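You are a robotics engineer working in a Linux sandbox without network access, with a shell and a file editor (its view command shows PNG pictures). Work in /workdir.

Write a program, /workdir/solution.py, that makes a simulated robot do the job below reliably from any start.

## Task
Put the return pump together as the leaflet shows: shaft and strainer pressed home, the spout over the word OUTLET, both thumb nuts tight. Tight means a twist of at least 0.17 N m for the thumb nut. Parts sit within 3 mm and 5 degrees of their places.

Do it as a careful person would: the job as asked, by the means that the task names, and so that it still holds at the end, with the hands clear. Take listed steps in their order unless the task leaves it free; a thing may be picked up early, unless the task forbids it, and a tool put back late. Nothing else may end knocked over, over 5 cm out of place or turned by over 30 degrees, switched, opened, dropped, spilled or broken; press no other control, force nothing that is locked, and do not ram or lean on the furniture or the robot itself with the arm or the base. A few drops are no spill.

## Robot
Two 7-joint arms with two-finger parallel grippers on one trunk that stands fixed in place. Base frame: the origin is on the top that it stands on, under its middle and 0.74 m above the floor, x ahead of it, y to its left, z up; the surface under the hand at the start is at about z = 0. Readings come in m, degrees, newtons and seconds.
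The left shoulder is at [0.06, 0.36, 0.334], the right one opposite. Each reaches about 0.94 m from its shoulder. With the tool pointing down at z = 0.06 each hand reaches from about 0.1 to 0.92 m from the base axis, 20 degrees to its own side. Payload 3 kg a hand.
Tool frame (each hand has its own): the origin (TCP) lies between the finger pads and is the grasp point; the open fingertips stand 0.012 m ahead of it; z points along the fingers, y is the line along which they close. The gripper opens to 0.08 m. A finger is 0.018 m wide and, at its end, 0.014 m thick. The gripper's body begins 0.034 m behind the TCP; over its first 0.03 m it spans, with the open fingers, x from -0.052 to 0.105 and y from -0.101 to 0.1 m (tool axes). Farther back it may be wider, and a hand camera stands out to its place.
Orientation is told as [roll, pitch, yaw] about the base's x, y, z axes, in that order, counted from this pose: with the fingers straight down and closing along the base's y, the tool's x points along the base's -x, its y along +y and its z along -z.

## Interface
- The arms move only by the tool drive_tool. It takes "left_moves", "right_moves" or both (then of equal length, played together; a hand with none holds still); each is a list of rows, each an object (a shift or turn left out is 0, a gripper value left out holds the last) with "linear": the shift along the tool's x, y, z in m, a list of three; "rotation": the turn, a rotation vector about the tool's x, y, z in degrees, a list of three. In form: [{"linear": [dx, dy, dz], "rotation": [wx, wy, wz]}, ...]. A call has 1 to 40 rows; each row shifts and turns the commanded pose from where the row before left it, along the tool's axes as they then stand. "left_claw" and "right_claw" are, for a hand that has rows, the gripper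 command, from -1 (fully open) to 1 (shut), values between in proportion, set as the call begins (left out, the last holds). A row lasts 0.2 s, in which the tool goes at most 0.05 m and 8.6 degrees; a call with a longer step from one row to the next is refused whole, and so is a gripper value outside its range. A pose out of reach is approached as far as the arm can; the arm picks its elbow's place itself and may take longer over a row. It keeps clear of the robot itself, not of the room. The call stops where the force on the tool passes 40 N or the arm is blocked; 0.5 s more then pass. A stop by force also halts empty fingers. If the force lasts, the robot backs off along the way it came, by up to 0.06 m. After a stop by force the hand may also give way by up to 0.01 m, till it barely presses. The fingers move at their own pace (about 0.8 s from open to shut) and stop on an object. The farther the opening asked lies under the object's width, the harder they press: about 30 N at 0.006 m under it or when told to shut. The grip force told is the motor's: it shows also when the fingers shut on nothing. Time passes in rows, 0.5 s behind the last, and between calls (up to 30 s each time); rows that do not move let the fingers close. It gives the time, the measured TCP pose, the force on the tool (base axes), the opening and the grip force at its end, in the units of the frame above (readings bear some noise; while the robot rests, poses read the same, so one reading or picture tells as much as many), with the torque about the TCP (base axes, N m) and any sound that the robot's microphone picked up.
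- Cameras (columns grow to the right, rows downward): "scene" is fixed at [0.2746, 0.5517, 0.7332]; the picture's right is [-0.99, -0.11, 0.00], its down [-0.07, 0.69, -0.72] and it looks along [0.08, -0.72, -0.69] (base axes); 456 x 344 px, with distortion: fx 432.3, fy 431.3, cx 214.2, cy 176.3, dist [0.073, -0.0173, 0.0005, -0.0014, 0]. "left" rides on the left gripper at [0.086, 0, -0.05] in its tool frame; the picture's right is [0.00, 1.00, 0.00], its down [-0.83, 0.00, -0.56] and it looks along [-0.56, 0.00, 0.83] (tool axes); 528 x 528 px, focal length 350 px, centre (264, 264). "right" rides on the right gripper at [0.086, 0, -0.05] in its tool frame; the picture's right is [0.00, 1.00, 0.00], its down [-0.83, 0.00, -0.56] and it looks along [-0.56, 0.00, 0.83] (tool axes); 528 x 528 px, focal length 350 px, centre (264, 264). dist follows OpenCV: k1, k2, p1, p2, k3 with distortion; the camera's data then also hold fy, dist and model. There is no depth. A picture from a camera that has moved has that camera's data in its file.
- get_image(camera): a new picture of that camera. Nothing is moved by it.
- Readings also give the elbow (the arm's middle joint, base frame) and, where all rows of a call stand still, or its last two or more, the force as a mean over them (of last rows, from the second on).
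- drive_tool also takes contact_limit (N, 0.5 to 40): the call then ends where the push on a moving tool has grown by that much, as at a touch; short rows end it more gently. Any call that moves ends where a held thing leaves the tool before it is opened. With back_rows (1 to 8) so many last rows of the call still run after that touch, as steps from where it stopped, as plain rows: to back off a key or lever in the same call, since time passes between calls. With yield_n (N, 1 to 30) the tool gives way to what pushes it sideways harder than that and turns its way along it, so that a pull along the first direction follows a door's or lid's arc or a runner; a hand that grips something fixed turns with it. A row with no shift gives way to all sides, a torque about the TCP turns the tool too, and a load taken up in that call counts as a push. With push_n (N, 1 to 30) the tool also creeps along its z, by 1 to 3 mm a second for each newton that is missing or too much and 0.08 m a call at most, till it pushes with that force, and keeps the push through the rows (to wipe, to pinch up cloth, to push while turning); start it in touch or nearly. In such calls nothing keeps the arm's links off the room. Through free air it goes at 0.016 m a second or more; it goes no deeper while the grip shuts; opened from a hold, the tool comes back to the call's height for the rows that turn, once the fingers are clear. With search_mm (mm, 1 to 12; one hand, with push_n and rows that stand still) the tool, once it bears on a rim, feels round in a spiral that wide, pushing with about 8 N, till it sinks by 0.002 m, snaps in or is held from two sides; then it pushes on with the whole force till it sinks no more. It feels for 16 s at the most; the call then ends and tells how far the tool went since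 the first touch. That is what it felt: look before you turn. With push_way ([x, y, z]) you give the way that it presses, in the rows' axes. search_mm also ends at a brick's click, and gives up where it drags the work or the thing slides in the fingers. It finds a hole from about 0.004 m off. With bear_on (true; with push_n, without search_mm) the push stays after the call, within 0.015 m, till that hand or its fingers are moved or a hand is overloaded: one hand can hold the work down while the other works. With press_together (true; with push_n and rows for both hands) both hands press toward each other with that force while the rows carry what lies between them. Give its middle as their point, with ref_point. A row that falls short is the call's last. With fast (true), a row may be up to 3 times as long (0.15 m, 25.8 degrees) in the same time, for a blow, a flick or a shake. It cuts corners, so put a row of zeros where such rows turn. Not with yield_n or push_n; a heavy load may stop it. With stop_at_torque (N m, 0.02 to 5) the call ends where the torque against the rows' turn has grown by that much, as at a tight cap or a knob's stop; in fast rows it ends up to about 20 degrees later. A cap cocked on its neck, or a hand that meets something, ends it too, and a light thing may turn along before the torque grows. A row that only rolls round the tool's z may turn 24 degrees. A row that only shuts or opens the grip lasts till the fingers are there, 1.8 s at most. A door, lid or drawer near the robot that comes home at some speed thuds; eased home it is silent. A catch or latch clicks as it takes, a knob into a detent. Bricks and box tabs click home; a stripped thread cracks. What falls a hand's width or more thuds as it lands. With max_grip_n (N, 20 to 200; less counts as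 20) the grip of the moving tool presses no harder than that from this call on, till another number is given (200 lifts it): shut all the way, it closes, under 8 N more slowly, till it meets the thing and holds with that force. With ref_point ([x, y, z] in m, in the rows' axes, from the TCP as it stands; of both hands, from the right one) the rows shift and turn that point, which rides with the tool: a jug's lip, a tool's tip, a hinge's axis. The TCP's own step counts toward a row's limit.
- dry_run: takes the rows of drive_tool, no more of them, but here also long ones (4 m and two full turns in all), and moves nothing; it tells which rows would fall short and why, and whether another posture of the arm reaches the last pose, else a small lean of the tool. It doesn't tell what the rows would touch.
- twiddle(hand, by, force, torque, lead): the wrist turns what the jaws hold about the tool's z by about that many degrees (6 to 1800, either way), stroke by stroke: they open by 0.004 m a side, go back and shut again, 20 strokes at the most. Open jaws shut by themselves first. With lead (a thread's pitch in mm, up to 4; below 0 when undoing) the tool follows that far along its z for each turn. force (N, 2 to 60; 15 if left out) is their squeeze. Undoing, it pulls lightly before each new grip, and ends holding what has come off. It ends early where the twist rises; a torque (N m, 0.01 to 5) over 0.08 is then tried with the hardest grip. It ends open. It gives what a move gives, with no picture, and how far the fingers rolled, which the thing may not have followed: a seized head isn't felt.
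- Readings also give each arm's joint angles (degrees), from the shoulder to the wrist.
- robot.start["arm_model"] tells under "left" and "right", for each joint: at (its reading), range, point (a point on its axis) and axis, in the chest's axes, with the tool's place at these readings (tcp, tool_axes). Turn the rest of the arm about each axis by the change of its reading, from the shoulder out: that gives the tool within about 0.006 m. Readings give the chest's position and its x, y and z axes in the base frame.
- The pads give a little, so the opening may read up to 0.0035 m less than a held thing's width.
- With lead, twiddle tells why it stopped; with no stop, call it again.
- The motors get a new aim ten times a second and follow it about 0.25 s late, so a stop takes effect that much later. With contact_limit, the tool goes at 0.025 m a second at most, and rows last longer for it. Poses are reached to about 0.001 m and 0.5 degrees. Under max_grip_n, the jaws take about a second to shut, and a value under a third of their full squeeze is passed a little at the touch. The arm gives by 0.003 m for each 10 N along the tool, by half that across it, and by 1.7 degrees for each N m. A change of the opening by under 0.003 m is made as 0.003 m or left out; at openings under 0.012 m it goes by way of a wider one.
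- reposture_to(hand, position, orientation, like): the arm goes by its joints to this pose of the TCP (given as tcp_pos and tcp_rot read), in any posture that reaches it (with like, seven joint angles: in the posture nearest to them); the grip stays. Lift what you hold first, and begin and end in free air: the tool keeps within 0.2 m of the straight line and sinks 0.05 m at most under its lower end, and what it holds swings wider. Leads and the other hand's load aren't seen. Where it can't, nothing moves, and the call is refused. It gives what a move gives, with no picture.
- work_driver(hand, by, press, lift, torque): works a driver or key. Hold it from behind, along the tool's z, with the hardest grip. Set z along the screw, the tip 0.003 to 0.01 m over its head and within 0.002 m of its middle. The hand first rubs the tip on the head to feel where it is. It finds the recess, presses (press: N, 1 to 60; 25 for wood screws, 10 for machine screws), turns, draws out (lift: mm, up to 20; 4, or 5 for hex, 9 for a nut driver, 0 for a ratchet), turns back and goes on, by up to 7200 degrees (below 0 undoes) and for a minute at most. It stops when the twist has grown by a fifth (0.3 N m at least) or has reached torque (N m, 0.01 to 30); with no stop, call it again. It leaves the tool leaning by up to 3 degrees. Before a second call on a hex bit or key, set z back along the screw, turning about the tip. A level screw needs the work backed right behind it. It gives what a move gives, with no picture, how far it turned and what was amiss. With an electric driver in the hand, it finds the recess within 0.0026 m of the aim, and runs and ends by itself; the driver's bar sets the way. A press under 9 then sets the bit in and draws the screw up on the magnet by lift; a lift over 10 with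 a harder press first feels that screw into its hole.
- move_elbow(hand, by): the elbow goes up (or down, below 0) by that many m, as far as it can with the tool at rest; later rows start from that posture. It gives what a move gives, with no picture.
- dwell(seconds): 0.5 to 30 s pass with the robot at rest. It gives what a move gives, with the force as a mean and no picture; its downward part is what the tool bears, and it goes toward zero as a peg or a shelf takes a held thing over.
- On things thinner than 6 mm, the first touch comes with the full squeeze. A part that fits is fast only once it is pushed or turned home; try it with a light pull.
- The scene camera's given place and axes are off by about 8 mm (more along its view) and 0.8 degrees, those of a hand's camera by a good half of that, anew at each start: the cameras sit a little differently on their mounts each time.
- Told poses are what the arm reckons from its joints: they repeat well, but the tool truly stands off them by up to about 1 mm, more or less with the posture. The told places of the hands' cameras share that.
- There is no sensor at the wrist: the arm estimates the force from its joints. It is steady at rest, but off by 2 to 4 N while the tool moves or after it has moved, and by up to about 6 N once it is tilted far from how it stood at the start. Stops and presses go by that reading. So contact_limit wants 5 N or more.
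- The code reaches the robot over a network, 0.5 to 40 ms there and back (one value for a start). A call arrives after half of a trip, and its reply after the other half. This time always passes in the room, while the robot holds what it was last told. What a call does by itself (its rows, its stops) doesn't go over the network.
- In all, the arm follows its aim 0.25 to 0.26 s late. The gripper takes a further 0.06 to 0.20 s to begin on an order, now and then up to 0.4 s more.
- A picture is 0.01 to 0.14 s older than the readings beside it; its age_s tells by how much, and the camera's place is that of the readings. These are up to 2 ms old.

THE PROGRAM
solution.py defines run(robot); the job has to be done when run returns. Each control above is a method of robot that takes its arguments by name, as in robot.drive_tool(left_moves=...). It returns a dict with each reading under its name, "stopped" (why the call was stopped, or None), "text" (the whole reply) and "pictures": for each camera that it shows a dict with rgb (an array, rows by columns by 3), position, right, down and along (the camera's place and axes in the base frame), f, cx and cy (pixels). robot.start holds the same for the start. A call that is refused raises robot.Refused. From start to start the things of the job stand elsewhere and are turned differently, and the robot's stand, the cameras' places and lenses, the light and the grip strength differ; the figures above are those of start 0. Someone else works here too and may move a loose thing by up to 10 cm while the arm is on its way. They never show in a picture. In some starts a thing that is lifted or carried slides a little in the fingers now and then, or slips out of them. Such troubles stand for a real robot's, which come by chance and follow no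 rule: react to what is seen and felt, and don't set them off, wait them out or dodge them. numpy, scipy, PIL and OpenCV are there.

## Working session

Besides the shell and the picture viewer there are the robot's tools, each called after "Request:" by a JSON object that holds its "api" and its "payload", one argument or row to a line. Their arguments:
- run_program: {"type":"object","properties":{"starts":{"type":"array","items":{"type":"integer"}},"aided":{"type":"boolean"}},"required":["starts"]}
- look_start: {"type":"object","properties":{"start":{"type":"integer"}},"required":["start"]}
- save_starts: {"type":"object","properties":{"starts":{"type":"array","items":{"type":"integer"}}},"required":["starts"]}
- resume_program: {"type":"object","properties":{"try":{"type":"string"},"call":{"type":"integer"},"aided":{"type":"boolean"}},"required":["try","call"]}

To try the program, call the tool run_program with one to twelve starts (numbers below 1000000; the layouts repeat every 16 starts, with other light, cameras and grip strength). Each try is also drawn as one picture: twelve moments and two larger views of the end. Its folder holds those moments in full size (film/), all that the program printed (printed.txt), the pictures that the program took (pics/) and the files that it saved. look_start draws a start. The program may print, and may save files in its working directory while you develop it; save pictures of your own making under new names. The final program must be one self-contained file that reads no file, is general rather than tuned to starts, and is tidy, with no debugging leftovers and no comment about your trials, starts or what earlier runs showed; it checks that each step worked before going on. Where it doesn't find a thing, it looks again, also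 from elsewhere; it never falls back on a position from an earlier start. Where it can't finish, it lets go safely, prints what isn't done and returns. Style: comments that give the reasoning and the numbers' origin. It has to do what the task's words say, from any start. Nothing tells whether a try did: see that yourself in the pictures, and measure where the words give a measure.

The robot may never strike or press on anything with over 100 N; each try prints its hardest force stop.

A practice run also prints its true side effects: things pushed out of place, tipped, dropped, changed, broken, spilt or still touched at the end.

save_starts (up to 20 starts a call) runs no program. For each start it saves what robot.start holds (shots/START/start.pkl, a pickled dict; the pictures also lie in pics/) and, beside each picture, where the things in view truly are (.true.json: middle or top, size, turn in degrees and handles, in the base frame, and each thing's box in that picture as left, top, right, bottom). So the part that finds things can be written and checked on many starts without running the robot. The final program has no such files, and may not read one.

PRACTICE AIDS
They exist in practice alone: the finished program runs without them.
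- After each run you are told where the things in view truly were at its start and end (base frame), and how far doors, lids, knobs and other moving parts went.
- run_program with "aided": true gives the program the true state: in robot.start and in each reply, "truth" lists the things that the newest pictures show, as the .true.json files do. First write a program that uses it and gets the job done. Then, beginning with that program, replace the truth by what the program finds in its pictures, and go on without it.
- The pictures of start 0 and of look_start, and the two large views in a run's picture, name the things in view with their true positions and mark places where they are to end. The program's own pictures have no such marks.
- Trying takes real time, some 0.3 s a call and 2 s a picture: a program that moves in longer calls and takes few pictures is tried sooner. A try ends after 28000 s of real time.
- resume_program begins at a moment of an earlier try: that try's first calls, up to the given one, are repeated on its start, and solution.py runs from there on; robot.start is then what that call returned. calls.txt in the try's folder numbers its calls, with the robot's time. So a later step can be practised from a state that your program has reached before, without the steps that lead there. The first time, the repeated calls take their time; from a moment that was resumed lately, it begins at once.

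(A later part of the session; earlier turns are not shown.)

```bash
cd /workdir; cat src/a_geom.py src/b_arm.py src/c_move.py
```

```text
import copy
import itertools
import re

import cv2
import numpy as np
from scipy.spatial.transform import Rotation

HANDS = ("left", "right")
EX, EY, EZ = np.eye(3)
MM = 0.001


class Trouble(Exception):
    """A step did not work; the text says what was seen or felt."""


# ------------------------------------------------------------------ geometry
# Poses are 4 x 4 matrices in the base frame, lengths in m, angles in degrees.

POINTING_DOWN = np.diag([-1.0, 1.0, -1.0])  # the tool's axes at [0, 0, 0]


def unit(v):
    return v / np.maximum(np.linalg.norm(v, axis=-1, keepdims=True), 1e-12)


def length(v):
    return np.linalg.norm(v, axis=-1)


def turn(axis, degrees):
    """Rotation matrices about one axis, for one angle or an array of them."""
    angle = np.radians(np.asarray(degrees, float))[..., None, None]
    cross = np.cross(np.eye(3), axis)
    return np.eye(3) + np.sin(angle) * cross + (1 - np.cos(angle)) * (cross @ cross)


def pose(position=(0, 0, 0), axes=np.eye(3)):
    matrix = np.eye(4)
    matrix[:3, :3], matrix[:3, 3] = axes, position
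    return matrix


def shifted(matrix, by):
    return pose(matrix[:3, 3] + by, matrix[:3, :3])


def apply(matrix, points):
    return np.asarray(points) @ matrix[:3, :3].T + matrix[:3, 3]


def inverse(matrix):
    return pose(-matrix[:3, :3].T @ matrix[:3, 3], matrix[:3, :3].T)


def rotvec(axes):
    return Rotation.from_matrix(axes).as_rotvec(degrees=True)


def from_rotvec(vector):
    return Rotation.from_rotvec(vector, degrees=True).as_matrix()


def angle_between(a, b):
    return np.degrees(np.arctan2(length(np.cross(a, b)), np.dot(a, b)))


def heading(v):
    return np.degrees(np.arctan2(v[1], v[0]))


def wrapped(degrees):
    return (degrees + 180) % 360 - 180


def apart(a, b):
    """The distance and the angle between two poses."""
    return length(a[:3, 3] - b[:3, 3]), length(rotvec(a[:3, :3].T @ b[:3, :3]))


def between(a, b, share):
    """The pose that lies this share of the way from a to b."""
    axes = a[:3, :3] @ from_rotvec(share * rotvec(a[:3, :3].T @ b[:3, :3]))
    return pose(a[:3, 3] + share * (b[:3, 3] - a[:3, 3]), axes)


class Convex:
    """An obstacle bounded by planes. Near its edges the distance comes out too small, which is safe."""

    def __init__(self, frame, normals, offsets, top=0.0):
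        self.top = top
        self.normals = np.asarray(normals, float) @ frame[:3, :3].T
        self.offsets = np.asarray(offsets, float) + self.normals @ frame[:3, 3]

    @classmethod
    def around(cls, frame, points, more_normals=()):
        """The hull of some points, bounded in 26 directions."""
        normals = [n for n in itertools.product((-1, 0, 1), repeat=3) if any(n)]
        normals = unit(np.array(normals + list(more_normals), float))
        return cls(frame, normals, (np.asarray(points) @ normals.T).max(0), apply(frame, points)[:, 2].max())

    @classmethod
    def box(cls, frame, low, high):
        return cls.around(frame, list(itertools.product(*zip(low, high))))

    def distance(self, points):
        return (points @ self.normals.T - self.offsets).max(-1)


# ------------------------------------------------------------------ the arms
# Link lengths, read from the joint points in robot.start["arm_model"].
UPPER_ARM, FOREARM, ELBOW_OFFSET, WRIST_OFFSET, WRIST_TO_TCP = 0.316, 0.384, 0.0825, 0.088, 0.207

# Balls that cover an arm: (link, centre in that link's frame, radius), sized from pictures of it.
# Link 0 is the foot, with its origin at the shoulder; link 7 is the tool.
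BALLS = [(0, (0, 0, -0.30), 0.085), (0, (-0.07, 0, -0.31), 0.095), (0, (0, 0, -0.23), 0.07),
         (0, (0, 0, -0.16), 0.065), (0, (0, 0, -0.09), 0.07),
         (1, (0, -0.062, 0), 0.068), (1, (0, 0.062, 0), 0.068),
         (2, (0, 0, 0.09), 0.068), (2, (0, 0, 0.16), 0.062), (2, (0, 0, 0.23), 0.062),
         (3, (0, -0.05, 0), 0.062), (3, (0, 0.05, 0), 0.062),
         (5, (0, 0, -0.30), 0.062), (5, (0, 0, -0.23), 0.06), (5, (0, 0.02, -0.16), 0.055),
         (5, (0, 0.065, -0.11), 0.04), (5, (0, 0.075, -0.06), 0.042), (5, (0, 0.07, 0), 0.055),
         (6, (0, 0, 0), 0.055), (6, (-0.088, 0, -0.03), 0.055), (6, (-0.088, 0, 0.02), 0.052),
         (7, (0, 0, -0.135), 0.05), (7, (-0.04, 0.045, -0.12), 0.033), (7, (-0.04, -0.045, -0.12), 0.033),
         (7, (0, -0.07, -0.068), 0.04), (7, (0, -0.025, -0.068), 0.042),
         (7, (0, 0.025, -0.068), 0.042), (7, (0, 0.07, -0.068), 0.04),
         (7, (-0.036, 0, -0.058), 0.03), (7, (0.052, 0, -0.075), 0.018), (7, (0.092, 0, -0.056), 0.026),
         (7, (0, -0.035, -0.012), 0.026), (7, (0, 0.035, -0.012), 0.026)]
BALL_LINK = np.array([ball[0] for ball in BALLS])
BALL_CENTRE = np.array([ball[1] for ball in BALLS], float)
BALL_RADIUS = np.array([ball[2] for ball in BALLS])
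BALL_IS_HAND = (BALL_LINK == 7) & (BALL_CENTRE[:, 2] > -0.1)


def box_skin(low, high, spacing):
    """Points on the faces of a box."""
    ticks = [np.linspace(a, b, int(np.ceil((b - a) / spacing)) + 1) for a, b in zip(low, high)]
    points = np.array(list(itertools.product(*ticks)))
    return points[(np.isclose(points, low) | np.isclose(points, high)).any(1)]


# The gripper's body, the lump on its back and its camera, in the tool's frame.
HAND_BOXES = [box_skin((-0.022, -0.102, -0.1), (0.022, 0.102, -0.034), 0.018),
              box_skin((-0.052, -0.02, -0.1), (0.03, 0.02, -0.036), 0.018),
              box_skin((0.072, -0.016, -0.075), (0.108, 0.016, -0.036), 0.018)]
HAND_SKIN = np.vstack(HAND_BOXES)
# A finger is 18 mm wide, 14 mm thick at its tip and 26 mm at its root.
FINGER = np.vstack([box_skin((-0.009, 0, -0.012), (0.009, 0.014, 0.012), 0.004),
                    box_skin((-0.011, 0.002, -0.034), (0.011, 0.026, -0.022), 0.012)])


def finger_skin(opening):
    """Points on both fingers."""
    finger = FINGER + EY * opening / 2
    return np.vstack([finger, finger * (1, -1, 1)])


class Arm:
    """Forward and inverse kinematics of one arm, in the joint angles that the robot tells."""

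    def __init__(self, hand, start):
        model = start["arm_model"][hand]
        self.shoulder = np.array(model["point"][0]) + start["chest position"]
        self.low, self.high = np.array(model["range"]).T
        mirror = np.sign(model["axis"][0][2])  # the left arm counts its roll joints the other way
        self.sign = np.array([mirror, 1, mirror, 1, mirror, 1, mirror])

    def frames(self, joints):
        """Axes and origins of links 0 to 7, for rows of joint angles."""
        q = np.atleast_2d(joints) * self.sign
        axes = [np.broadcast_to(np.eye(3), (len(q), 3, 3))]
        for k in range(7):
            axes.append(axes[-1] @ turn(EY if k % 2 else EZ, q[:, k]))
        shoulder = np.broadcast_to(self.shoulder, (len(q), 3))
        elbow = shoulder + axes[3] @ (ELBOW_OFFSET, 0, UPPER_ARM)
        wrist = elbow + axes[4] @ (-ELBOW_OFFSET, 0, FOREARM)
        tcp = wrist + axes[6] @ (-WRIST_OFFSET, 0, WRIST_TO_TCP)
        return np.stack(axes, 1), np.stack([shoulder] * 3 + [elbow] * 2 + [wrist] * 2 + [tcp], 1)

    def tool(self, joints):
        axes, origins = self.frames(joints)
        return pose(origins[0, 7], axes[0, 7])

    def balls(self, joints):
        axes, origins = self.frames(joints)
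        return origins[:, BALL_LINK] + np.einsum("nbij,bj->nbi", axes[:, BALL_LINK], BALL_CENTRE)

    def slack(self, joints):
        """How far each posture is from its nearest joint stop."""
        return np.minimum(joints - self.low, self.high - joints).min(-1)

    def postures(self, tool, step=4.0):
        """Postures that reach a pose: with the last joint fixed, the others follow in closed form."""
        q7 = np.arange(self.low[6], self.high[6], step) * self.sign[6]
        axes6 = tool[:3, :3] @ turn(EZ, -q7)
        to_shoulder = self.shoulder - (tool[:3, 3] - axes6 @ (-WRIST_OFFSET, 0, WRIST_TO_TCP))
        upper, fore = np.hypot(UPPER_ARM, ELBOW_OFFSET), np.hypot(FOREARM, ELBOW_OFFSET)
        straight = np.arctan2(ELBOW_OFFSET, UPPER_ARM) + np.arctan2(ELBOW_OFFSET, FOREARM)
        found = []
        with np.errstate(invalid="ignore"):
            # The distance from wrist to shoulder sets the elbow's bend.
            cosine = (length(to_shoulder) ** 2 - upper ** 2 - fore ** 2) / (2 * upper * fore)
            q4 = np.degrees(straight + np.arccos(cosine))
            v4 = -turn(EY, -q4) @ (ELBOW_OFFSET, 0, UPPER_ARM) - (-ELBOW_OFFSET, 0, FOREARM)
            v6 = np.einsum("nji,nj->ni", axes6, to_shoulder)
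            # That same line, seen from links 4 and 6, sets the two joints between them.
            spread = np.arccos(v4[:, 2] / np.hypot(v6[:, 0], v6[:, 2]))
            for wrist_side in (1, -1):
                q6 = np.degrees(np.arctan2(-v6[:, 0], v6[:, 2]) + wrist_side * spread)
                v5 = np.einsum("nij,nj->ni", turn(EY, q6), v6)
                q5 = np.degrees(np.arctan2(0, v4[:, 0]) - np.arctan2(v5[:, 1], v5[:, 0]))
                axes3 = axes6 @ turn(EY, -q6) @ turn(EZ, -q5) @ turn(EY, -q4)
                for side in (1, -1):
                    q1 = np.degrees(np.arctan2(side * axes3[:, 1, 2], side * axes3[:, 0, 2]))
                    q2 = side * np.degrees(np.arccos(np.clip(axes3[:, 2, 2], -1, 1)))
                    q3 = np.degrees(np.arctan2(side * axes3[:, 2, 1], -side * axes3[:, 2, 0]))
                    found.append(np.c_[q1, q2, q3, q4, q5, q6, q7])
        joints = np.vstack(found) * self.sign
        joints = joints[np.isfinite(joints).all(1)]
        joints = self.low + (joints - self.low) % 360
        return joints[self.slack(joints) > 0]

    def jacobian(self, joints):
        axes, origins = self.frames(joints)
        about = np.stack([axes[:, k + 1, :, 1 if k % 2 else 2] for k in range(7)], 1) * self.sign[:, None]
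        through = origins[:, [0, 0, 0, 4, 5, 5, 7]]
        return np.concatenate([np.cross(about, origins[:, 7:] - through), about], 2).transpose(0, 2, 1)

    def nearby(self, joints, tool):
        """The postures next to the given ones that reach a pose; NaN where there is none."""
        joints = np.atleast_2d(joints).astype(float)
        for _ in range(6):
            axes, origins = self.frames(joints)
            twist = np.radians(rotvec(tool[:3, :3] @ axes[:, 7].transpose(0, 2, 1)))
            miss = np.c_[tool[:3, 3] - origins[:, 7], twist]
            jacobian = self.jacobian(joints)
            square = jacobian @ jacobian.transpose(0, 2, 1) + 1e-5 * np.eye(6)
            step = jacobian.transpose(0, 2, 1) @ np.linalg.solve(square, miss[..., None])
            joints = joints + np.clip(np.degrees(step[..., 0]), -20, 20)
        joints[length(miss) > 0.002] = np.nan
        return joints


# ------------------------------------------------------------------ moving without knocking things
OPEN = 0.08  # the gripper's full opening
STILL = {"linear": [0, 0, 0], "rotation": [0, 0, 0]}
NO_LOAD = np.zeros((0, 3))
# The trunk as the hand cameras show it: a round foot, a bracket and a pole that leans back by 7 degrees.
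TRUNK = [Convex.around(pose(), [turn(EZ, yaw) @ (radius, 0, z) for yaw in range(0, 360, 45)
                                for radius, z in ((0.049, 0), (0.049, 0.055), (0.04, 0.09))]),
         Convex.box(pose(), (-0.135, -0.026, 0.088), (0.072, 0.026, 0.108)),
         Convex.box(pose((-0.012, 0, 0.1), turn(EY, -7)), (-0.022, -0.022, 0), (0.022, 0.022, 1.0))]
# A wall stands behind the bench, beyond the leaflet.
WALL = Convex(pose(), [-EX], [-0.78])
# Folded out to its own side, an arm leaves the whole work area to the other one.
PARKED = np.array([-95.0, -15, 0, 125, 0, 70, 0])
# A posture in the middle of the work area, with all joints far from their stops.
READY = np.array([35.0, 10, 0, 125, 0, 45, -45])
# Loose parts stand up to 92 mm tall and may have been moved, so free travel stays above them.
TRAVEL_FLOOR = 0.095
TRAVEL_MARGIN = 0.025
# The robot keeps its own distance from itself: a little in straight moves, more when it changes posture.
OWN_MARGIN, REPOSTURE_MARGIN = 0.01, 0.022
# Pairs of balls of one arm that can meet.
_near, _far = np.meshgrid(np.arange(len(BALLS)), np.arange(len(BALLS)), indexing="ij")
_can_meet = (((BALL_LINK[_near] <= 2) & (BALL_LINK[_far] >= 5) & (BALL_CENTRE[_far, 2] > -0.2))
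             | (np.isin(BALL_LINK[_near], (3, 5)) & (BALL_CENTRE[_near, 2] < -0.1) & BALL_IS_HAND[_far]))
SELF_PAIRS = _near[_can_meet], _far[_can_meet]


def other(hand):
    return HANDS[1 - HANDS.index(hand)]


def shortfall(value, wanted):
    """0 from the wanted value on, rising to 1 where nothing is left."""
    return np.clip(1 - value / wanted, 0, None) ** 2


class Mover:
    """Both arms, the obstacles known so far, and the robot's latest readings."""

    def __init__(self, robot):
        self.robot = robot
        self.now = dict(robot.start)
        self.arms = {hand: Arm(hand, robot.start) for hand in HANDS}
        self.obstacles = {}  # name: Convex pieces
        self.load = dict.fromkeys(HANDS, NO_LOAD)  # points of a held part, tool frame
        self.aim = dict.fromkeys(HANDS)  # the commanded pose of each tool, where it is known
        self.sounds = []
        self.random = np.random.default_rng(0)

    def call(self, control, **arguments):
        try:
            reply = getattr(self.robot, control)(**arguments)
        except self.robot.Refused as refusal:
            raise Trouble(f"{control} was refused: {refusal}") from refusal
        self.now = {**{name: value for name, value in self.now.items() if "mean" not in name}, **reply}
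        self.sounds += re.findall(r"snap|click|pop|crack|thud", str(reply.get("heard", "")))
        return reply

    def tool(self, hand):
        axes = Rotation.from_euler("xyz", self.now[hand + "_tcp_rot"], degrees=True).as_matrix()
        return pose(self.now[hand + "_tcp_pos"], axes @ POINTING_DOWN)

    def joints(self, hand):
        return np.array(self.now[hand + "_joint angles"], float)

    def gap(self, hand):
        return self.now[hand + "_finger_gap"]

    def force(self, hand):
        """The mean force on the tool at rest, which is steady; a move that ends with resting rows tells it too."""
        if hand + "_mean force" not in self.now:
            self.drive(hand, [STILL] * 3)
        return np.array(self.now[hand + "_mean force"], float)

    # -- clearances

    def pieces(self, skip=()):
        return [piece for name, pieces in self.obstacles.items() if name not in skip for piece in pieces] + [WALL]

    def hand_room(self, tool, opening, skip=()):
        """Clearance of the gripper's body, and of its fingers, which may come close to the table."""
        rooms = []
        for skin, lift in ((HAND_SKIN, 0.0), (finger_skin(opening), 0.01)):
            points = apply(tool, skin)
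            rooms += [points[:, 2].min() + lift] + [p.distance(points).min() for p in self.pieces(skip)]
            rooms += [p.distance(points).min() - 4 * MM for p in TRUNK]
        return min(rooms)

    def arm_room(self, hand, joints, travelling=True, neighbour=None, own_margin=REPOSTURE_MARGIN):
        """Clearance of each posture; at work the gripper itself is left to hand_room."""
        arm = self.arms[hand]
        balls = arm.balls(joints)
        near, far = SELF_PAIRS
        room = (length(balls[:, near] - balls[:, far]) - BALL_RADIUS[near] - BALL_RADIUS[far]).min(1)
        moving = BALL_LINK > 0
        centres, radii, is_hand = balls[:, moving], BALL_RADIUS[moving], BALL_IS_HAND[moving]
        if len(self.load[hand]):
            axes, origins = arm.frames(joints)
            held = origins[:, 7:] + self.load[hand] @ axes[:, 7].transpose(0, 2, 1)
            fixed = BALL_LINK <= 2
            room = np.minimum(room, (length(held[:, :, None] - balls[:, None, fixed])
                                     - BALL_RADIUS[fixed]).min((1, 2)))
            centres = np.concatenate([centres, held], 1)
            radii, is_hand = np.r_[radii, np.zeros(held.shape[1])], np.r_[is_hand, np.ones(held.shape[1], bool)]
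        others = self.arms[other(hand)].balls(self.joints(other(hand)) if neighbour is None else neighbour)[0]
        room = np.minimum(room, (length(centres[:, :, None] - others) - radii[:, None] - BALL_RADIUS).min((1, 2)))
        if not travelling:
            centres, radii = centres[:, ~is_hand], radii[~is_hand]
        for piece in TRUNK:
            room = np.minimum(room, (piece.distance(centres) - radii).min(1))
        room = room - own_margin
        floor = TRAVEL_FLOOR - TRAVEL_MARGIN if travelling else 0.0
        room = np.minimum(room, (centres[..., 2] - floor - radii).min(1))
        for piece in self.pieces():
            room = np.minimum(room, (piece.distance(centres) - radii).min(1))
        return room

    def best_posture(self, hand, tools, start=None):
        """Cost and posture at the first of some poses that the arm is to pass in straight lines."""
        arm, neighbour = self.arms[hand], self.parked(other(hand), tools[-1][:3, 3])
        joints = arm.postures(tools[-1], step=6.0)
        joints = joints[arm.slack(joints) > 3]
        cost = np.zeros(len(joints))
        for k, tool in enumerate(tools[::-1]):
            if k and len(joints):
                joints = arm.nearby(joints, tool)
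                reached = np.nan_to_num(arm.slack(joints), nan=-1) > 3
                joints, cost = joints[reached], cost[reached]
            if not len(joints):
                return np.inf, None
            room = self.arm_room(hand, joints, k == len(tools) - 1, neighbour, OWN_MARGIN)
            # Near a singular posture the arm follows straight lines badly and misjudges forces.
            agility = np.linalg.svd(arm.jacobian(joints) * np.array([1, 1, 1, 0.3, 0.3, 0.3])[:, None])[1][:, -1]
            here = 6 * shortfall(room, 0.04) + 4 * shortfall(arm.slack(joints), 22) + 6 * shortfall(agility, 0.07)
            joints, cost = joints[room > 0.004], np.maximum(cost, here)[room > 0.004]
        if not len(joints):
            return np.inf, None
        # Prefer the elbow up, as the robot itself does, and a short way there.
        start = self.joints(hand) if start is None else start
        cost = cost + (joints[:, 2] / 90) ** 2 + (joints[:, 1] / 120) ** 2 + np.abs(joints - start).max(1) / 300
        return cost.min(), joints[cost.argmin()]

    # -- travel in joint space

    def path(self, hand, goal):
        """Joint waypoints with clear straight ways between them: a low detour, else two growing trees."""
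        arm, start = self.arms[hand], self.joints(hand)
        ends = np.array([start, goal])
        end_room = self.arm_room(hand, ends)

        def clear(a, b):
            way = np.linspace(a, b, int(np.abs(b - a).max() / 2) + 2)
            # The margin builds up gradually from an end that is itself close to something.
            from_ends = np.abs(way[:, None] - ends).max(2)
            wanted = np.minimum(TRAVEL_MARGIN, (end_room - 0.003 + from_ends * 0.0006).min(1))
            return (self.arm_room(hand, way) >= wanted).all()

        if clear(start, goal):
            return [goal]
        detours = start + self.random.uniform(0.1, 0.9, (400, 1)) * (goal - start)
        detours += self.random.normal(size=(400, 7)) * np.linspace(3, 30, 400)[:, None]
        detours = detours[(arm.slack(detours) > 5) & (self.arm_room(hand, detours) > TRAVEL_MARGIN)]
        effort = length(detours[:, None] - ends).sum(1) + 300 * arm.frames(detours)[1][:, 7, 2]
        for detour in detours[effort.argsort()[:80]]:
            if clear(start, detour) and clear(detour, goal):
                return [detour, goal]
        trees = [[[start]], [[goal]]]  # each branch lists the waypoints from its root
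        for attempt in range(1500):
            grown, facing = trees[attempt % 2], trees[1 - attempt % 2]
            aim = self.random.normal(ends[attempt % 2] * 0.5 + ends.mean(0) * 0.5, 25 + attempt / 10)
            aim = np.clip(aim, arm.low + 8, arm.high - 8)
            branch = min(grown, key=lambda b: length(b[-1] - aim))
            point = branch[-1] + (aim - branch[-1]) * min(1, self.random.uniform(15, 70) / length(aim - branch[-1]))
            if not clear(branch[-1], point):
                continue
            grown.append(branch + [point])
            partner = min(facing, key=lambda b: length(b[-1] - point))
            if clear(point, partner[-1]):
                way = grown[-1] + partner[::-1]
                way = way[::-1] if attempt % 2 else way
                short, k = [], 0
                while k < len(way) - 1:
                    k = next(j for j in range(len(way) - 1, k, -1) if j == k + 1 or clear(way[k], way[j]))
                    short.append(way[k])
                return short
        raise Trouble(f"no clear way for the {hand} arm")

    def travel(self, hand, goal):
        """Go to a posture, in legs so short that the robot takes each by the direct way that was checked."""
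        for corner in self.path(hand, goal):
            start = self.joints(hand)
            if np.abs(corner - start).max() > 1:
                for joints in np.linspace(start, corner, int(np.abs(corner - start).max() / 50) + 2)[1:]:
                    self.leg(hand, joints)

    def leg(self, hand, joints, halve=2):
        """Rows carry a part gently, but only reposture_to also sets the elbow; each stands in for the other."""
        arm = self.arms[hand]
        tools = [arm.tool(q) for q in np.linspace(self.joints(hand), joints, 5)[1:]]
        if len(self.load[hand]) and self.in_reach(hand, *tools):
            self.glide(hand, *tools, step=0.02)
            if np.abs(self.joints(hand) - joints).max() < 12:
                return
        angles = Rotation.from_matrix(tools[-1][:3, :3] @ POINTING_DOWN).as_euler("xyz", degrees=True)
        try:
            reply = self.call("reposture_to", hand=hand, position=tools[-1][:3, 3].tolist(),
                              orientation=angles.tolist(), like=joints.tolist())
        except Trouble:
            if halve and np.abs(self.joints(hand) - joints).max() > 15:
                self.leg(hand, (self.joints(hand) + joints) / 2, halve - 1)
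                return self.leg(hand, joints, halve - 1)
            reply = self.glide(hand, tools[-1])
        self.aim[hand] = None if reply["stopped"] else tools[-1]
        if reply["stopped"] or np.abs(self.joints(hand) - joints).max() > 35:
            raise Trouble(f"the {hand} arm did not arrive: {reply['stopped']}")

    def parked(self, hand, point):
        """The posture in which this arm is least in the way of work at a point: turned right away from it."""
        here, way = self.joints(hand), (point - self.arms[hand].shoulder)[:2] * (1, self.arms[hand].sign[0])
        folded = here[0] < -75 and np.abs(here - PARKED)[1:].max() < 20
        if len(self.load[hand]) or (folded and length(way) > 0.33):
            return here  # with a part in its hand, too, it stays where it is
        return PARKED if length(way) > 0.33 else np.r_[np.clip(heading(way) - 180, -150, -80), PARKED[1:]]

    def make_way(self, hand, point):
        """Park the other arm, so that this one can work at a point."""
        goal = self.parked(other(hand), point)
        if np.abs(self.joints(other(hand)) - goal).max() > 20:
            self.travel(other(hand), goal)

    def go(self, hand, way):
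        """Bring a hand to the first of some poses, in a posture from which it can pass through the others."""
        self.make_way(hand, way[-1][:3, 3])
        joints = self.best_posture(hand, way)[1]
        if joints is None:
            raise Trouble(f"the {hand} arm has no posture for that")
        self.travel(hand, joints)

    # -- straight moves

    def commanded(self, hand):
        """Rows count from the commanded pose, which friction and contact keep a little off the true one."""
        return self.tool(hand) if self.aim[hand] is None else self.aim[hand]

    def rows(self, hand, targets, step):
        """The robot rounds each row to 0.1 mm, so what one row loses by that is made up in the next."""
        rows, start = [], self.commanded(hand)
        here = start
        for target in targets:
            distance, angle = apart(start, target)
            count = int(max(distance / step, angle / 8) - 0.01) + 1
            for k in range(1, count + 1):
                move = inverse(here) @ between(start, target, k / count)
                rows.append({"linear": move[:3, 3].round(4).tolist(), "rotation": rotvec(move[:3, :3]).round(1).tolist()})
                here = here @ pose(rows[-1]["linear"], from_rotvec(rows[-1]["rotation"]))
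            start = target
        return rows

    def drive(self, hand, rows, opening=None, **options):
        if opening is not None:
            options[hand + "_claw"] = float(np.clip(1 - 2 * opening / OPEN, -1, 1))
        reply = self.call("drive_tool", **{hand + "_moves": rows}, **options)
        if reply["stopped"] or "push_n" in options or "out of reach" in reply["text"]:
            self.aim[hand] = None
        elif self.aim[hand] is not None:
            for row in rows:
                self.aim[hand] = self.aim[hand] @ pose(row["linear"], from_rotvec(row["rotation"]))
        return reply

    def line(self, hand, *targets, step=0.025, rest=0, **options):
        """Go through some poses in straight lines, unless something stops the hand."""
        self.aim[hand] = self.commanded(hand)
        rows = self.rows(hand, targets, step) + [STILL] * rest
        for first in range(0, len(rows), 40):
            reply = self.drive(hand, rows[first:first + 40], **options)
            if self.aim[hand] is None:
                break
        return reply

    def glide(self, hand, *targets, **options):
        """A straight move that is to meet nothing."""
        reply = self.line(hand, *targets, **options)
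        if reply["stopped"] or length((self.tool(hand) - targets[-1])[:3, 3]) > 6 * MM:
            self.aim[hand] = None
            raise Trouble(f"the {hand} hand did not arrive: {reply['stopped'] or 'out of reach'}")
        return reply

    def in_reach(self, hand, *targets):
        rows = self.rows(hand, targets, 0.04)
        return len(rows) <= 40 and "fall short" not in self.call("dry_run", **{hand + "_moves": rows})["text"]

    def fingers(self, hand, opening, **options):
        return self.drive(hand, [STILL], opening, **options)
```

```bash
cd /workdir; cat src/d_shapes.py src/e_view.py
```

```text
# ------------------------------------------------------------------ shapes, for finding things by their outlines
# A tone weighs log red, green and blue so that a material stands out from what is around it.
# Only differences across an edge are used, so the light and a camera's colour cast drop out.
WHITE, BLACK, BLUE, ORANGE, WOOD, PAPER = range(6)
TONES = np.array([[1.2, 1.2, 1.2], [-0.7, -0.7, -0.7], [-1.6, 0, 1.6], [2.2, -2.2, 0], [3.5, 0, -3.5],
                  [4.5, 1, -3.5]], np.float32)
NO_TONE = -1
SHADED = -2  # an upright white face, which may look just like the bench


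def circle(radius, z, spacing):
    """Points and tangents of a circle about the z axis."""
    count = max(16, int(2 * np.pi * radius / spacing))
    axes = turn(EZ, np.arange(count) * 360 / count)
    return axes[:, :, 0] * radius + EZ * z, axes[:, :, 1]


def segment(a, b, spacing):
    """Points and tangents of a straight edge, short of its corners."""
    count = max(2, int(length(b - a) / spacing))
    return np.linspace(a, b, count + 2)[1:-1], np.tile(unit(b - a), (count, 1))


def slab(eye, rays, low, high):
    """Where rays enter and leave the space between two parallel planes."""
    rays = np.where(np.abs(rays) < 1e-12, 1e-12, rays)
    a, b = (low - eye) / rays, (high - eye) / rays
    return np.minimum(a, b), np.maximum(a, b)


class Cylinder:
    """A cylinder about the z axis of its frame; sizes in mm."""

    def __init__(self, tone, diameter, bottom, top, at=(0, 0, 0), axes=np.eye(3)):
        self.tone, self.frame = tone, pose(np.array(at) * MM, axes)
        self.radius, self.bottom, self.top = diameter * MM / 2, bottom * MM, top * MM
        self.corners = np.vstack([circle(self.radius, z, 1)[0] for z in (self.bottom, self.top)])

    def edges(self, eye, spacing):
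        lines = [circle(self.radius, z, spacing) for z in (self.bottom, self.top)]
        if length(eye[:2]) > self.radius:
            for side in (1, -1):
                grazed = heading(eye) + side * np.degrees(np.arccos(self.radius / length(eye[:2])))
                foot = turn(EZ, grazed) @ EX * self.radius
                lines.append(segment(foot + EZ * self.bottom, foot + EZ * self.top, spacing))
        return lines

    def hit(self, eye, rays):
        a, b = (rays[:, :2] ** 2).sum(1) + 1e-18, rays[:, :2] @ eye[:2]
        square = b * b - a * (eye[:2] @ eye[:2] - self.radius ** 2)
        root = np.sqrt(np.maximum(square, 0))
        enter, leave = slab(eye[2], rays[:, 2], self.bottom, self.top)
        enter, leave = np.maximum(enter, (-b - root) / a), np.minimum(leave, (-b + root) / a)
        return np.where((square > 0) & (enter < leave), enter, np.inf)


class Block:
    """A box; sizes in mm."""

    def __init__(self, tone, size, bottom, top, at=(0, 0, 0), axes=np.eye(3)):
        self.tone, self.frame = tone, pose(np.array(at) * MM, axes)
        self.low = np.array([-size[0] / 2, -size[1] / 2, bottom]) * MM
        self.high = np.array([size[0] / 2, size[1] / 2, top]) * MM
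        self.corners = np.array(list(itertools.product(*zip(self.low, self.high))))

    def edges(self, eye, spacing):
        return [segment(a, b, spacing) for a, b in itertools.combinations(self.corners, 2) if (a != b).sum() == 1]

    def hit(self, eye, rays):
        enter, leave = slab(eye, rays, self.low, self.high)
        return np.where(enter.max(1) < leave.min(1), enter.max(1), np.inf)


class Torus:
    """A ring of round section about the z axis; sizes in mm."""

    def __init__(self, tone, diameter, thickness, z=0):
        self.tone, self.frame = tone, pose((0, 0, z * MM))
        self.radius, self.tube = diameter * MM / 2, thickness * MM / 2
        self.corners = np.vstack([circle(self.radius + self.tube, z, 1)[0] for z in (-self.tube, self.tube)])

    def edges(self, eye, spacing):
        core, tangents = circle(self.radius, 0, spacing)
        sideways = unit(np.cross(tangents, core - eye)) * self.tube
        return [(core + sideways, tangents), (core - sideways, tangents)]

    def hit(self, eye, rays):
        core = circle(self.radius, 0, self.tube / 2)[0] - eye
        along = rays @ core.T
        return np.where((core ** 2).sum(1) - along ** 2 < self.tube ** 2, along, np.inf).min(1)


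class Shape:
    """Solids, and marks: the rims of holes and steps, which show within one material."""

    def __init__(self, *solids, marks=(), screens=(), ends=()):
        self.solids, self.marks, self.screens = list(solids), list(marks), list(screens)
        self.on_its_side = Shape(*solids, *ends) if ends else self
        self.by_tone = True
        self.corners = np.vstack([apply(solid.frame, solid.corners) for solid in solids])
        self.middle = (self.corners.min(0) + self.corners.max(0)) / 2

    def among(self, screen, where, by_tone=True):
        """The same shape, partly hidden by another one that has this pose in its frame.

        Seen from the side, against anything at all, its tones tell nothing and only its edges count.
        """
        shape = Shape(*self.solids, marks=self.marks, screens=joined((screen, where)).solids)
        shape.by_tone = by_tone
        return shape

    def first_hit(self, eye, points):
        """Distance and tone of what the eye sees towards each point."""
        rays, solids = unit(points - eye), self.solids + self.screens
        hits = np.array([solid.hit(apply(inverse(solid.frame), eye), rays @ solid.frame[:3, :3]) for solid in solids])
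        tones = np.array([solid.tone for solid in solids])[hits.argmin(0)]
        return hits.min(0), np.where(np.isfinite(hits.min(0)), tones, NO_TONE)

    def outline(self, eye, spacing):
        """Visible edge points, the direction out of the material at each, and that material's tone."""
        points, tangents, tones = [], [], []
        for solid in self.solids:
            for line, along in solid.edges(apply(inverse(solid.frame), eye), spacing):
                points.append(apply(solid.frame, line))
                tangents.append(along @ solid.frame[:3, :3].T)
                tones.append(np.full(len(line), solid.tone))
        for diameter, centre in self.marks:
            line, along = circle(diameter * MM / 2, 0, spacing)
            points.append(line + np.array(centre) * MM)
            tangents.append(along)
            tones.append(np.full(len(line), NO_TONE))
        points, tones = np.vstack(points), np.concatenate(tones)
        outward = unit(np.cross(np.vstack(tangents), points - eye))
        # Look just past each edge on both sides: it shows where its own material ends there.
        distance = length(points - eye)
        far_a, tone_a = self.first_hit(eye, points + 0.15 * MM * outward)
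        far_b, tone_b = self.first_hit(eye, points - 0.15 * MM * outward)
        in_front = np.maximum(far_a, far_b) > distance - 1.0 * MM
        shows = (tones == NO_TONE) | ((tone_a != tone_b) & ((tone_a == tones) | (tone_b == tones)))
        outward = np.where((tone_a == tones)[:, None], -outward, outward)
        keep = in_front & shows
        return points[keep], outward[keep], np.where(self.by_tone & (tones >= 0), tones, NO_TONE)[keep]


def joined(*placed):
    """One shape out of (shape, pose) pairs; marks need the poses to be upright."""
    solids, marks = [], []
    for shape, where in placed:
        for solid in shape.solids:
            solids.append(copy.copy(solid))
            solids[-1].frame = where @ solid.frame
        marks += [(diameter, apply(where, np.array(centre) * MM) / MM) for diameter, centre in shape.marks]
    return Shape(*solids, marks=marks)


# ------------------------------------------------------------------ pictures
# Where a hand's camera is meant to sit; its axes are the picture's right, down and the line of sight.
CAMERA_ON_TOOL = pose((0.086, 0, -0.05), turn(EY, -34.3) @ turn(EZ, 90))


def viewpoint(target, distance, azimuth, elevation):
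    """The tool pose whose camera looks at a target, towards that azimuth and that far below level."""
    along, right = turn(EZ, azimuth) @ turn(EY, elevation) @ EX, turn(EZ, azimuth) @ EY
    eye = pose(np.asarray(target) - distance * along, np.c_[right, np.cross(along, right), along])
    return eye @ inverse(CAMERA_ON_TOOL)


class Mount:
    """How far a hand's camera truly sits off its told place; all its pictures share this."""

    def __init__(self):
        self.error = np.eye(4)
        self.known = False


class View:
    """A hand camera's picture, with what is known to be in the way."""

    def __init__(self, picture, mount, tool, opening, limbs):
        left, _, right = np.linalg.svd(np.c_[picture["right"], picture["down"], picture["along"]])
        self.told, self.mount, self.tool = pose(picture["position"], left @ right), mount, tool
        self.focal, self.centre = picture["f"], np.array([picture["cx"], picture["cy"]]) - 0.5
        self.rgb = cv2.GaussianBlur(np.asarray(picture["rgb"], np.float32), (0, 0), 0.6)
        self.log = np.log(self.rgb + 6)  # the offset keeps the grain of dark areas from counting
        self.size = self.rgb.shape[0]
        self.fingers = [apply(tool, points) for points in np.split(finger_skin(opening), 2)]
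        self.limbs, self.slopes = limbs, None

    def coarse(self, factor):
        """The same picture with larger pixels, in which a rough guess of a big thing already matches."""
        small = copy.copy(self)
        small.size = self.size // factor
        whole = self.rgb[:small.size * factor, :small.size * factor]
        small.rgb = cv2.resize(whole, (small.size, small.size), interpolation=cv2.INTER_AREA)
        small.log, small.slopes = np.log(small.rgb + 6), None
        small.focal, small.centre = self.focal / factor, (self.centre + 0.5) / factor - 0.5
        return small

    @property
    def eye(self):
        return self.told @ self.mount.error

    def project(self, points):
        local = apply(inverse(self.eye), points)
        return local[..., :2] / np.maximum(local[..., 2:], 0.01) * self.focal + self.centre

    def pixel_size(self, point):
        return max(apply(inverse(self.eye), point)[2], 0.01) / self.focal

    def onto_level(self, pixels, z):
        """Where the rays through some pixels meet a level plane."""
        flat = (np.asarray(pixels, float) - self.centre) / self.focal
        rays = np.concatenate([flat, np.ones_like(flat[..., :1])], -1) @ self.eye[:3, :3].T
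        return self.eye[:3, 3] + rays * (z - self.eye[2, 3]) / np.minimum(rays[..., 2:], -0.05)

    def sample(self, image, pixels):
        """Values of an image between its pixels."""
        flat = np.asarray(pixels, np.float32).reshape(-1, 1, 2)
        values = [cv2.remap(image, flat[k:k + 30000], None, cv2.INTER_LINEAR, borderMode=cv2.BORDER_REPLICATE)
                  for k in range(0, len(flat), 30000)]
        return np.concatenate(values or [[]]).reshape(pixels.shape[:-1] + image.shape[2:])

    def free(self, blockers=(), within=np.inf):
        """1 where no finger hides the picture, nor an arm or other blocker nearer than a distance."""
        mask = np.zeros((self.size, self.size), np.float32)
        mask[2:-2, 2:-2] = 1
        for points in self.fingers + [p for p in self.limbs + list(blockers)
                                      if length(p - self.eye[:3, 3]).min() < within]:
            ahead = points[apply(inverse(self.eye), points)[:, 2] > 0.02]
            if len(ahead) > 2:
                cv2.fillConvexPoly(mask, cv2.convexHull(self.project(ahead).round().astype(np.int32)), 0)
        return cv2.erode(mask, np.ones((3, 3)), iterations=int(self.focal * (0.007 if self.mount.known else 0.014)))

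    def outline(self, shape, where, spacing):
        """A shape's edges here: points in space, pixels, outward normals in the picture, and tones."""
        spacing = spacing * self.pixel_size(apply(where, shape.middle))
        shape = shape.on_its_side if abs(where[2, 2]) < 0.5 else shape
        points, outward, tones = shape.outline(apply(inverse(where), self.eye[:3, 3]), spacing)
        points, outward = apply(where, points), outward @ where[:3, :3].T
        pixels = self.project(points)
        along = self.project(points + MM * np.cross(outward, unit(points - self.eye[:3, 3]))) - pixels
        normals = unit(along[:, ::-1] * (1, -1))
        normals *= np.sign((normals * (self.project(points + MM * outward) - pixels)).sum(1))[:, None]
        return points, pixels, normals, tones

    def contrast(self, pixels, normals, tones, inside=1.3, outside=2.0):
        """From -1 to 1: how plainly each material ends at these pixels."""
        step = self.sample(self.log, pixels - inside * normals) - self.sample(self.log, pixels + outside * normals)
        return np.clip((step * TONES[tones]).sum(-1), -1, 1)

    def edge_agreement(self, pixels, normals):
        """From -1 to 1: how plainly an edge of any colours runs along at these pixels; clutter averages 0."""
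        if self.slopes is None:
            dx, dy = cv2.Sobel(self.log, -1, 1, 0) / 8, cv2.Sobel(self.log, -1, 0, 1) / 8
            # With its angle doubled, a slope counts the same up and down; the grain's slopes stay under 0.03.
            self.slopes = np.dstack([(dx * dx - dy * dy).sum(2), (2 * dx * dy).sum(2)])
            self.slopes /= (dx * dx + dy * dy).sum(2, keepdims=True) + 0.03 ** 2
        x, y = normals.T
        return (self.sample(self.slopes, pixels) * np.c_[x * x - y * y, 2 * x * y]).sum(-1)

    def edges_near(self, pixels, normals, tones, reach):
        """The offset along each normal to the likeliest edge, and how much to trust it."""
        offsets = np.arange(-reach - 2, reach + 2.1, 0.5)
        line = pixels[:, None] + offsets[:, None] * normals[:, None]
        along = normals[:, None, ::-1] * (1, -1)
        colour = sum(self.sample(self.rgb, line + k * along) for k in (-1.2, 0, 1.2)) / 3
        slope = length(colour[:, 2:] - colour[:, :-2])
        before, peak, after = slope[:, 2:-4], slope[:, 3:-3], slope[:, 4:-2]
        step = np.log((colour[:, :-8] + 6) / (colour[:, 8:] + 6))
        agrees = np.clip((step * TONES[tones][:, None]).sum(-1), 0, 1)
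        # White parts have shaded sides that may be darker than the background; marks go either way.
        agrees = np.maximum(agrees, np.where(tones == WHITE, 0.25, 0)[:, None])
        agrees[tones == NO_TONE] = 0.7
        trust = ((peak >= before) & (peak > after)) * agrees * peak ** 2 / (peak ** 2 + 9 ** 2)
        offsets = offsets[4:-4]
        rows, best = np.arange(len(pixels)), (trust * np.exp(-0.7 * (offsets / reach) ** 2)).argmax(1)
        before, peak, after = before[rows, best], peak[rows, best], after[rows, best]
        fraction = np.clip((after - before) / np.maximum(2 * (2 * peak - before - after), 1e-6), -0.5, 0.5)
        return offsets[best] + 0.5 * fraction, trust[rows, best]


def fit(shape, where, views, spread, blockers=(), reaches=(6, 4, 3, 2, 2), axes=np.eye(3), mount=None, masks=None):
    """Move a shape until its outline lies on the edges in some pictures.

    spread: how far it may be off, as three shifts (m) and three turns (degrees) along the given axes.
    mount: a camera mount whose error is found along with it.
    Returns the pose and the share of its visible outline that has an edge under it.
    """
    # The mounts are told to be off by about 5 mm and half a degree.
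    spread = np.r_[spread, np.array([0.005] * 3 + [0.5] * 3) * (mount is not None)]
    spread = np.maximum(spread, 1e-7) * np.tile([1, 1, 1] + [np.pi / 180] * 3, 2)
    middle = apply(where, shape.middle)
    masks = masks or [view.free(blockers, length(middle - view.eye[:3, 3])) for view in views]
    moved, support = np.zeros(12), 0.0
    for reach in reaches:
        slopes, offsets, trusts = [], [], []
        middle = apply(where, shape.middle)
        for view, mask in zip(views, masks):
            points, pixels, normals, tones = view.outline(shape, where, 3.0)
            seen = view.sample(mask, pixels) > 0.99
            if seen.sum() < 12:
                continue
            points, pixels, normals, tones = points[seen], pixels[seen], normals[seen], tones[seen]
            offset, trust = view.edges_near(pixels, normals, tones, reach)
            # How far each edge moves in the picture as the shape, or the camera, shifts and turns.
            local = apply(inverse(view.eye), points)
            pull = np.c_[normals, -(normals * local[:, :2]).sum(1) / local[:, 2]] * view.focal / local[:, 2:]
            world = pull @ view.eye[:3, :3].T
            camera = -np.c_[pull, np.cross(local, pull)] * (view.mount is mount)
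            slopes.append(np.c_[world @ axes, np.cross(points - middle, world) @ axes, camera])
            offsets.append(offset)
            trusts.append(trust)
        if not slopes:
            return where, 0.0
        slopes, offsets, trusts = np.vstack(slopes) * spread, np.concatenate(offsets), np.concatenate(trusts)
        step = np.zeros(12)
        for tolerance in np.geomspace(reach, max(0.6, reach / 4), 6):
            # Neighbouring edge points share their errors, so each counts as good to 2 px only.
            weights = trusts / (1 + ((offsets - slopes @ step) / tolerance) ** 2) ** 2 / 2 ** 2
            step = np.linalg.solve((slopes.T * weights) @ slopes + np.eye(12), slopes.T @ (weights * offsets) - moved)
        support = np.mean((trusts > 0.12) & (np.abs(offsets - slopes @ step) < 1.2))
        moved += step
        step = step * spread
        about = pose(middle + axes @ step[:3], from_rotvec(np.degrees(axes @ step[3:6])))
        where = about @ pose(-middle) @ where
        if mount is not None:
            mount.error = mount.error @ pose(step[6:9], from_rotvec(np.degrees(step[9:])))
    return where, support


def match(shape, where, views, masks, shifts):
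    """How well a shape's outline is borne out at each of some shifts, and how much of it is in view."""
    total, count = np.zeros(len(shifts)), np.zeros(len(shifts))
    for view, mask in zip(views, masks):
        if not view.sample(mask, view.project(apply(where, shape.corners[::3]) + shifts[::7, None])).any():
            continue
        points, _, normals, tones = view.outline(shape, where, 4.0)
        used = (tones != NO_TONE) | (not shape.by_tone)
        if used.any():
            pixels, normals = view.project(points[used] + shifts[:, None]), normals[used]
            seen = view.sample(mask, pixels)
            plain = view.contrast(pixels, normals, tones[used]) if shape.by_tone else view.edge_agreement(pixels, normals)
            total += (seen * plain).mean(1)
            count += seen.mean(1)
    return total / np.maximum(count, 0.8), count


def grid(low, high, step):
    """Level points between two corners, as rows by columns by 3."""
    x, y = np.meshgrid(*[np.arange(a, b + step / 2, step) for a, b in zip(low, high)], indexing="ij")
    return np.dstack([x, y, 0 * x])


def best_match(shape, guesses, views, masks, reach, step):
    """The best of some poses, each tried at all level shifts up to a reach."""
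    reach = np.broadcast_to(reach, 2)
    shifts = grid(-reach, reach, step).reshape(-1, 3)
    scores = np.array([match(shape, where, views, masks, shifts)[0] for where in guesses])
    guess, shift = np.unravel_index(scores.argmax(), scores.shape)
    return shifted(guesses[guess], shifts[shift])


def spots(views, masks, low, high, tone, height, thickness, extent):
    """Places, best first, where all pictures show a patch of this tone and size at this height."""
    cell = 3 * MM
    points = grid(low, high, cell) + EZ * height
    total, count = np.zeros((2,) + points.shape[:2], np.float32)
    for view, mask in zip(views, masks):
        pixels = view.project(points)
        seen = view.sample(mask, pixels)
        if (seen > 0).sum() < 100:
            continue
        # Colours count relative to the bench, which fills most of any picture; white and black have no hue.
        colour = view.sample(view.log, pixels)
        colour = cv2.blur(colour - np.median(colour[seen > 0], 0), (max(1, int(thickness / 4 / cell)),) * 2)
        shade = colour @ TONES[tone] - 4 * np.ptp(colour, axis=2) * (tone in (WHITE, BLACK)) - (tone == ORANGE)
        # What is much thicker than the patch is background.
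        shade = cv2.morphologyEx(np.maximum(shade, 0), cv2.MORPH_TOPHAT, np.ones((2 * int(thickness / cell) + 3,) * 2))
        total, count = total + seen * np.minimum(shade, 1.5), count + seen
    size = 2 * int(extent / 2 / cell) + 1
    disc = cv2.getStructuringElement(cv2.MORPH_ELLIPSE, (size, size)).astype(np.float32)
    score = cv2.GaussianBlur(cv2.filter2D(total / (count + 1), -1, disc / disc.sum()), (0, 0), size / 8)
    peaks = (score >= cv2.dilate(score, disc.astype(np.uint8))) & (score > max(0.2 * score.max(), 0.01))
    return points[peaks][np.argsort(-score[peaks])][:, :2]
```

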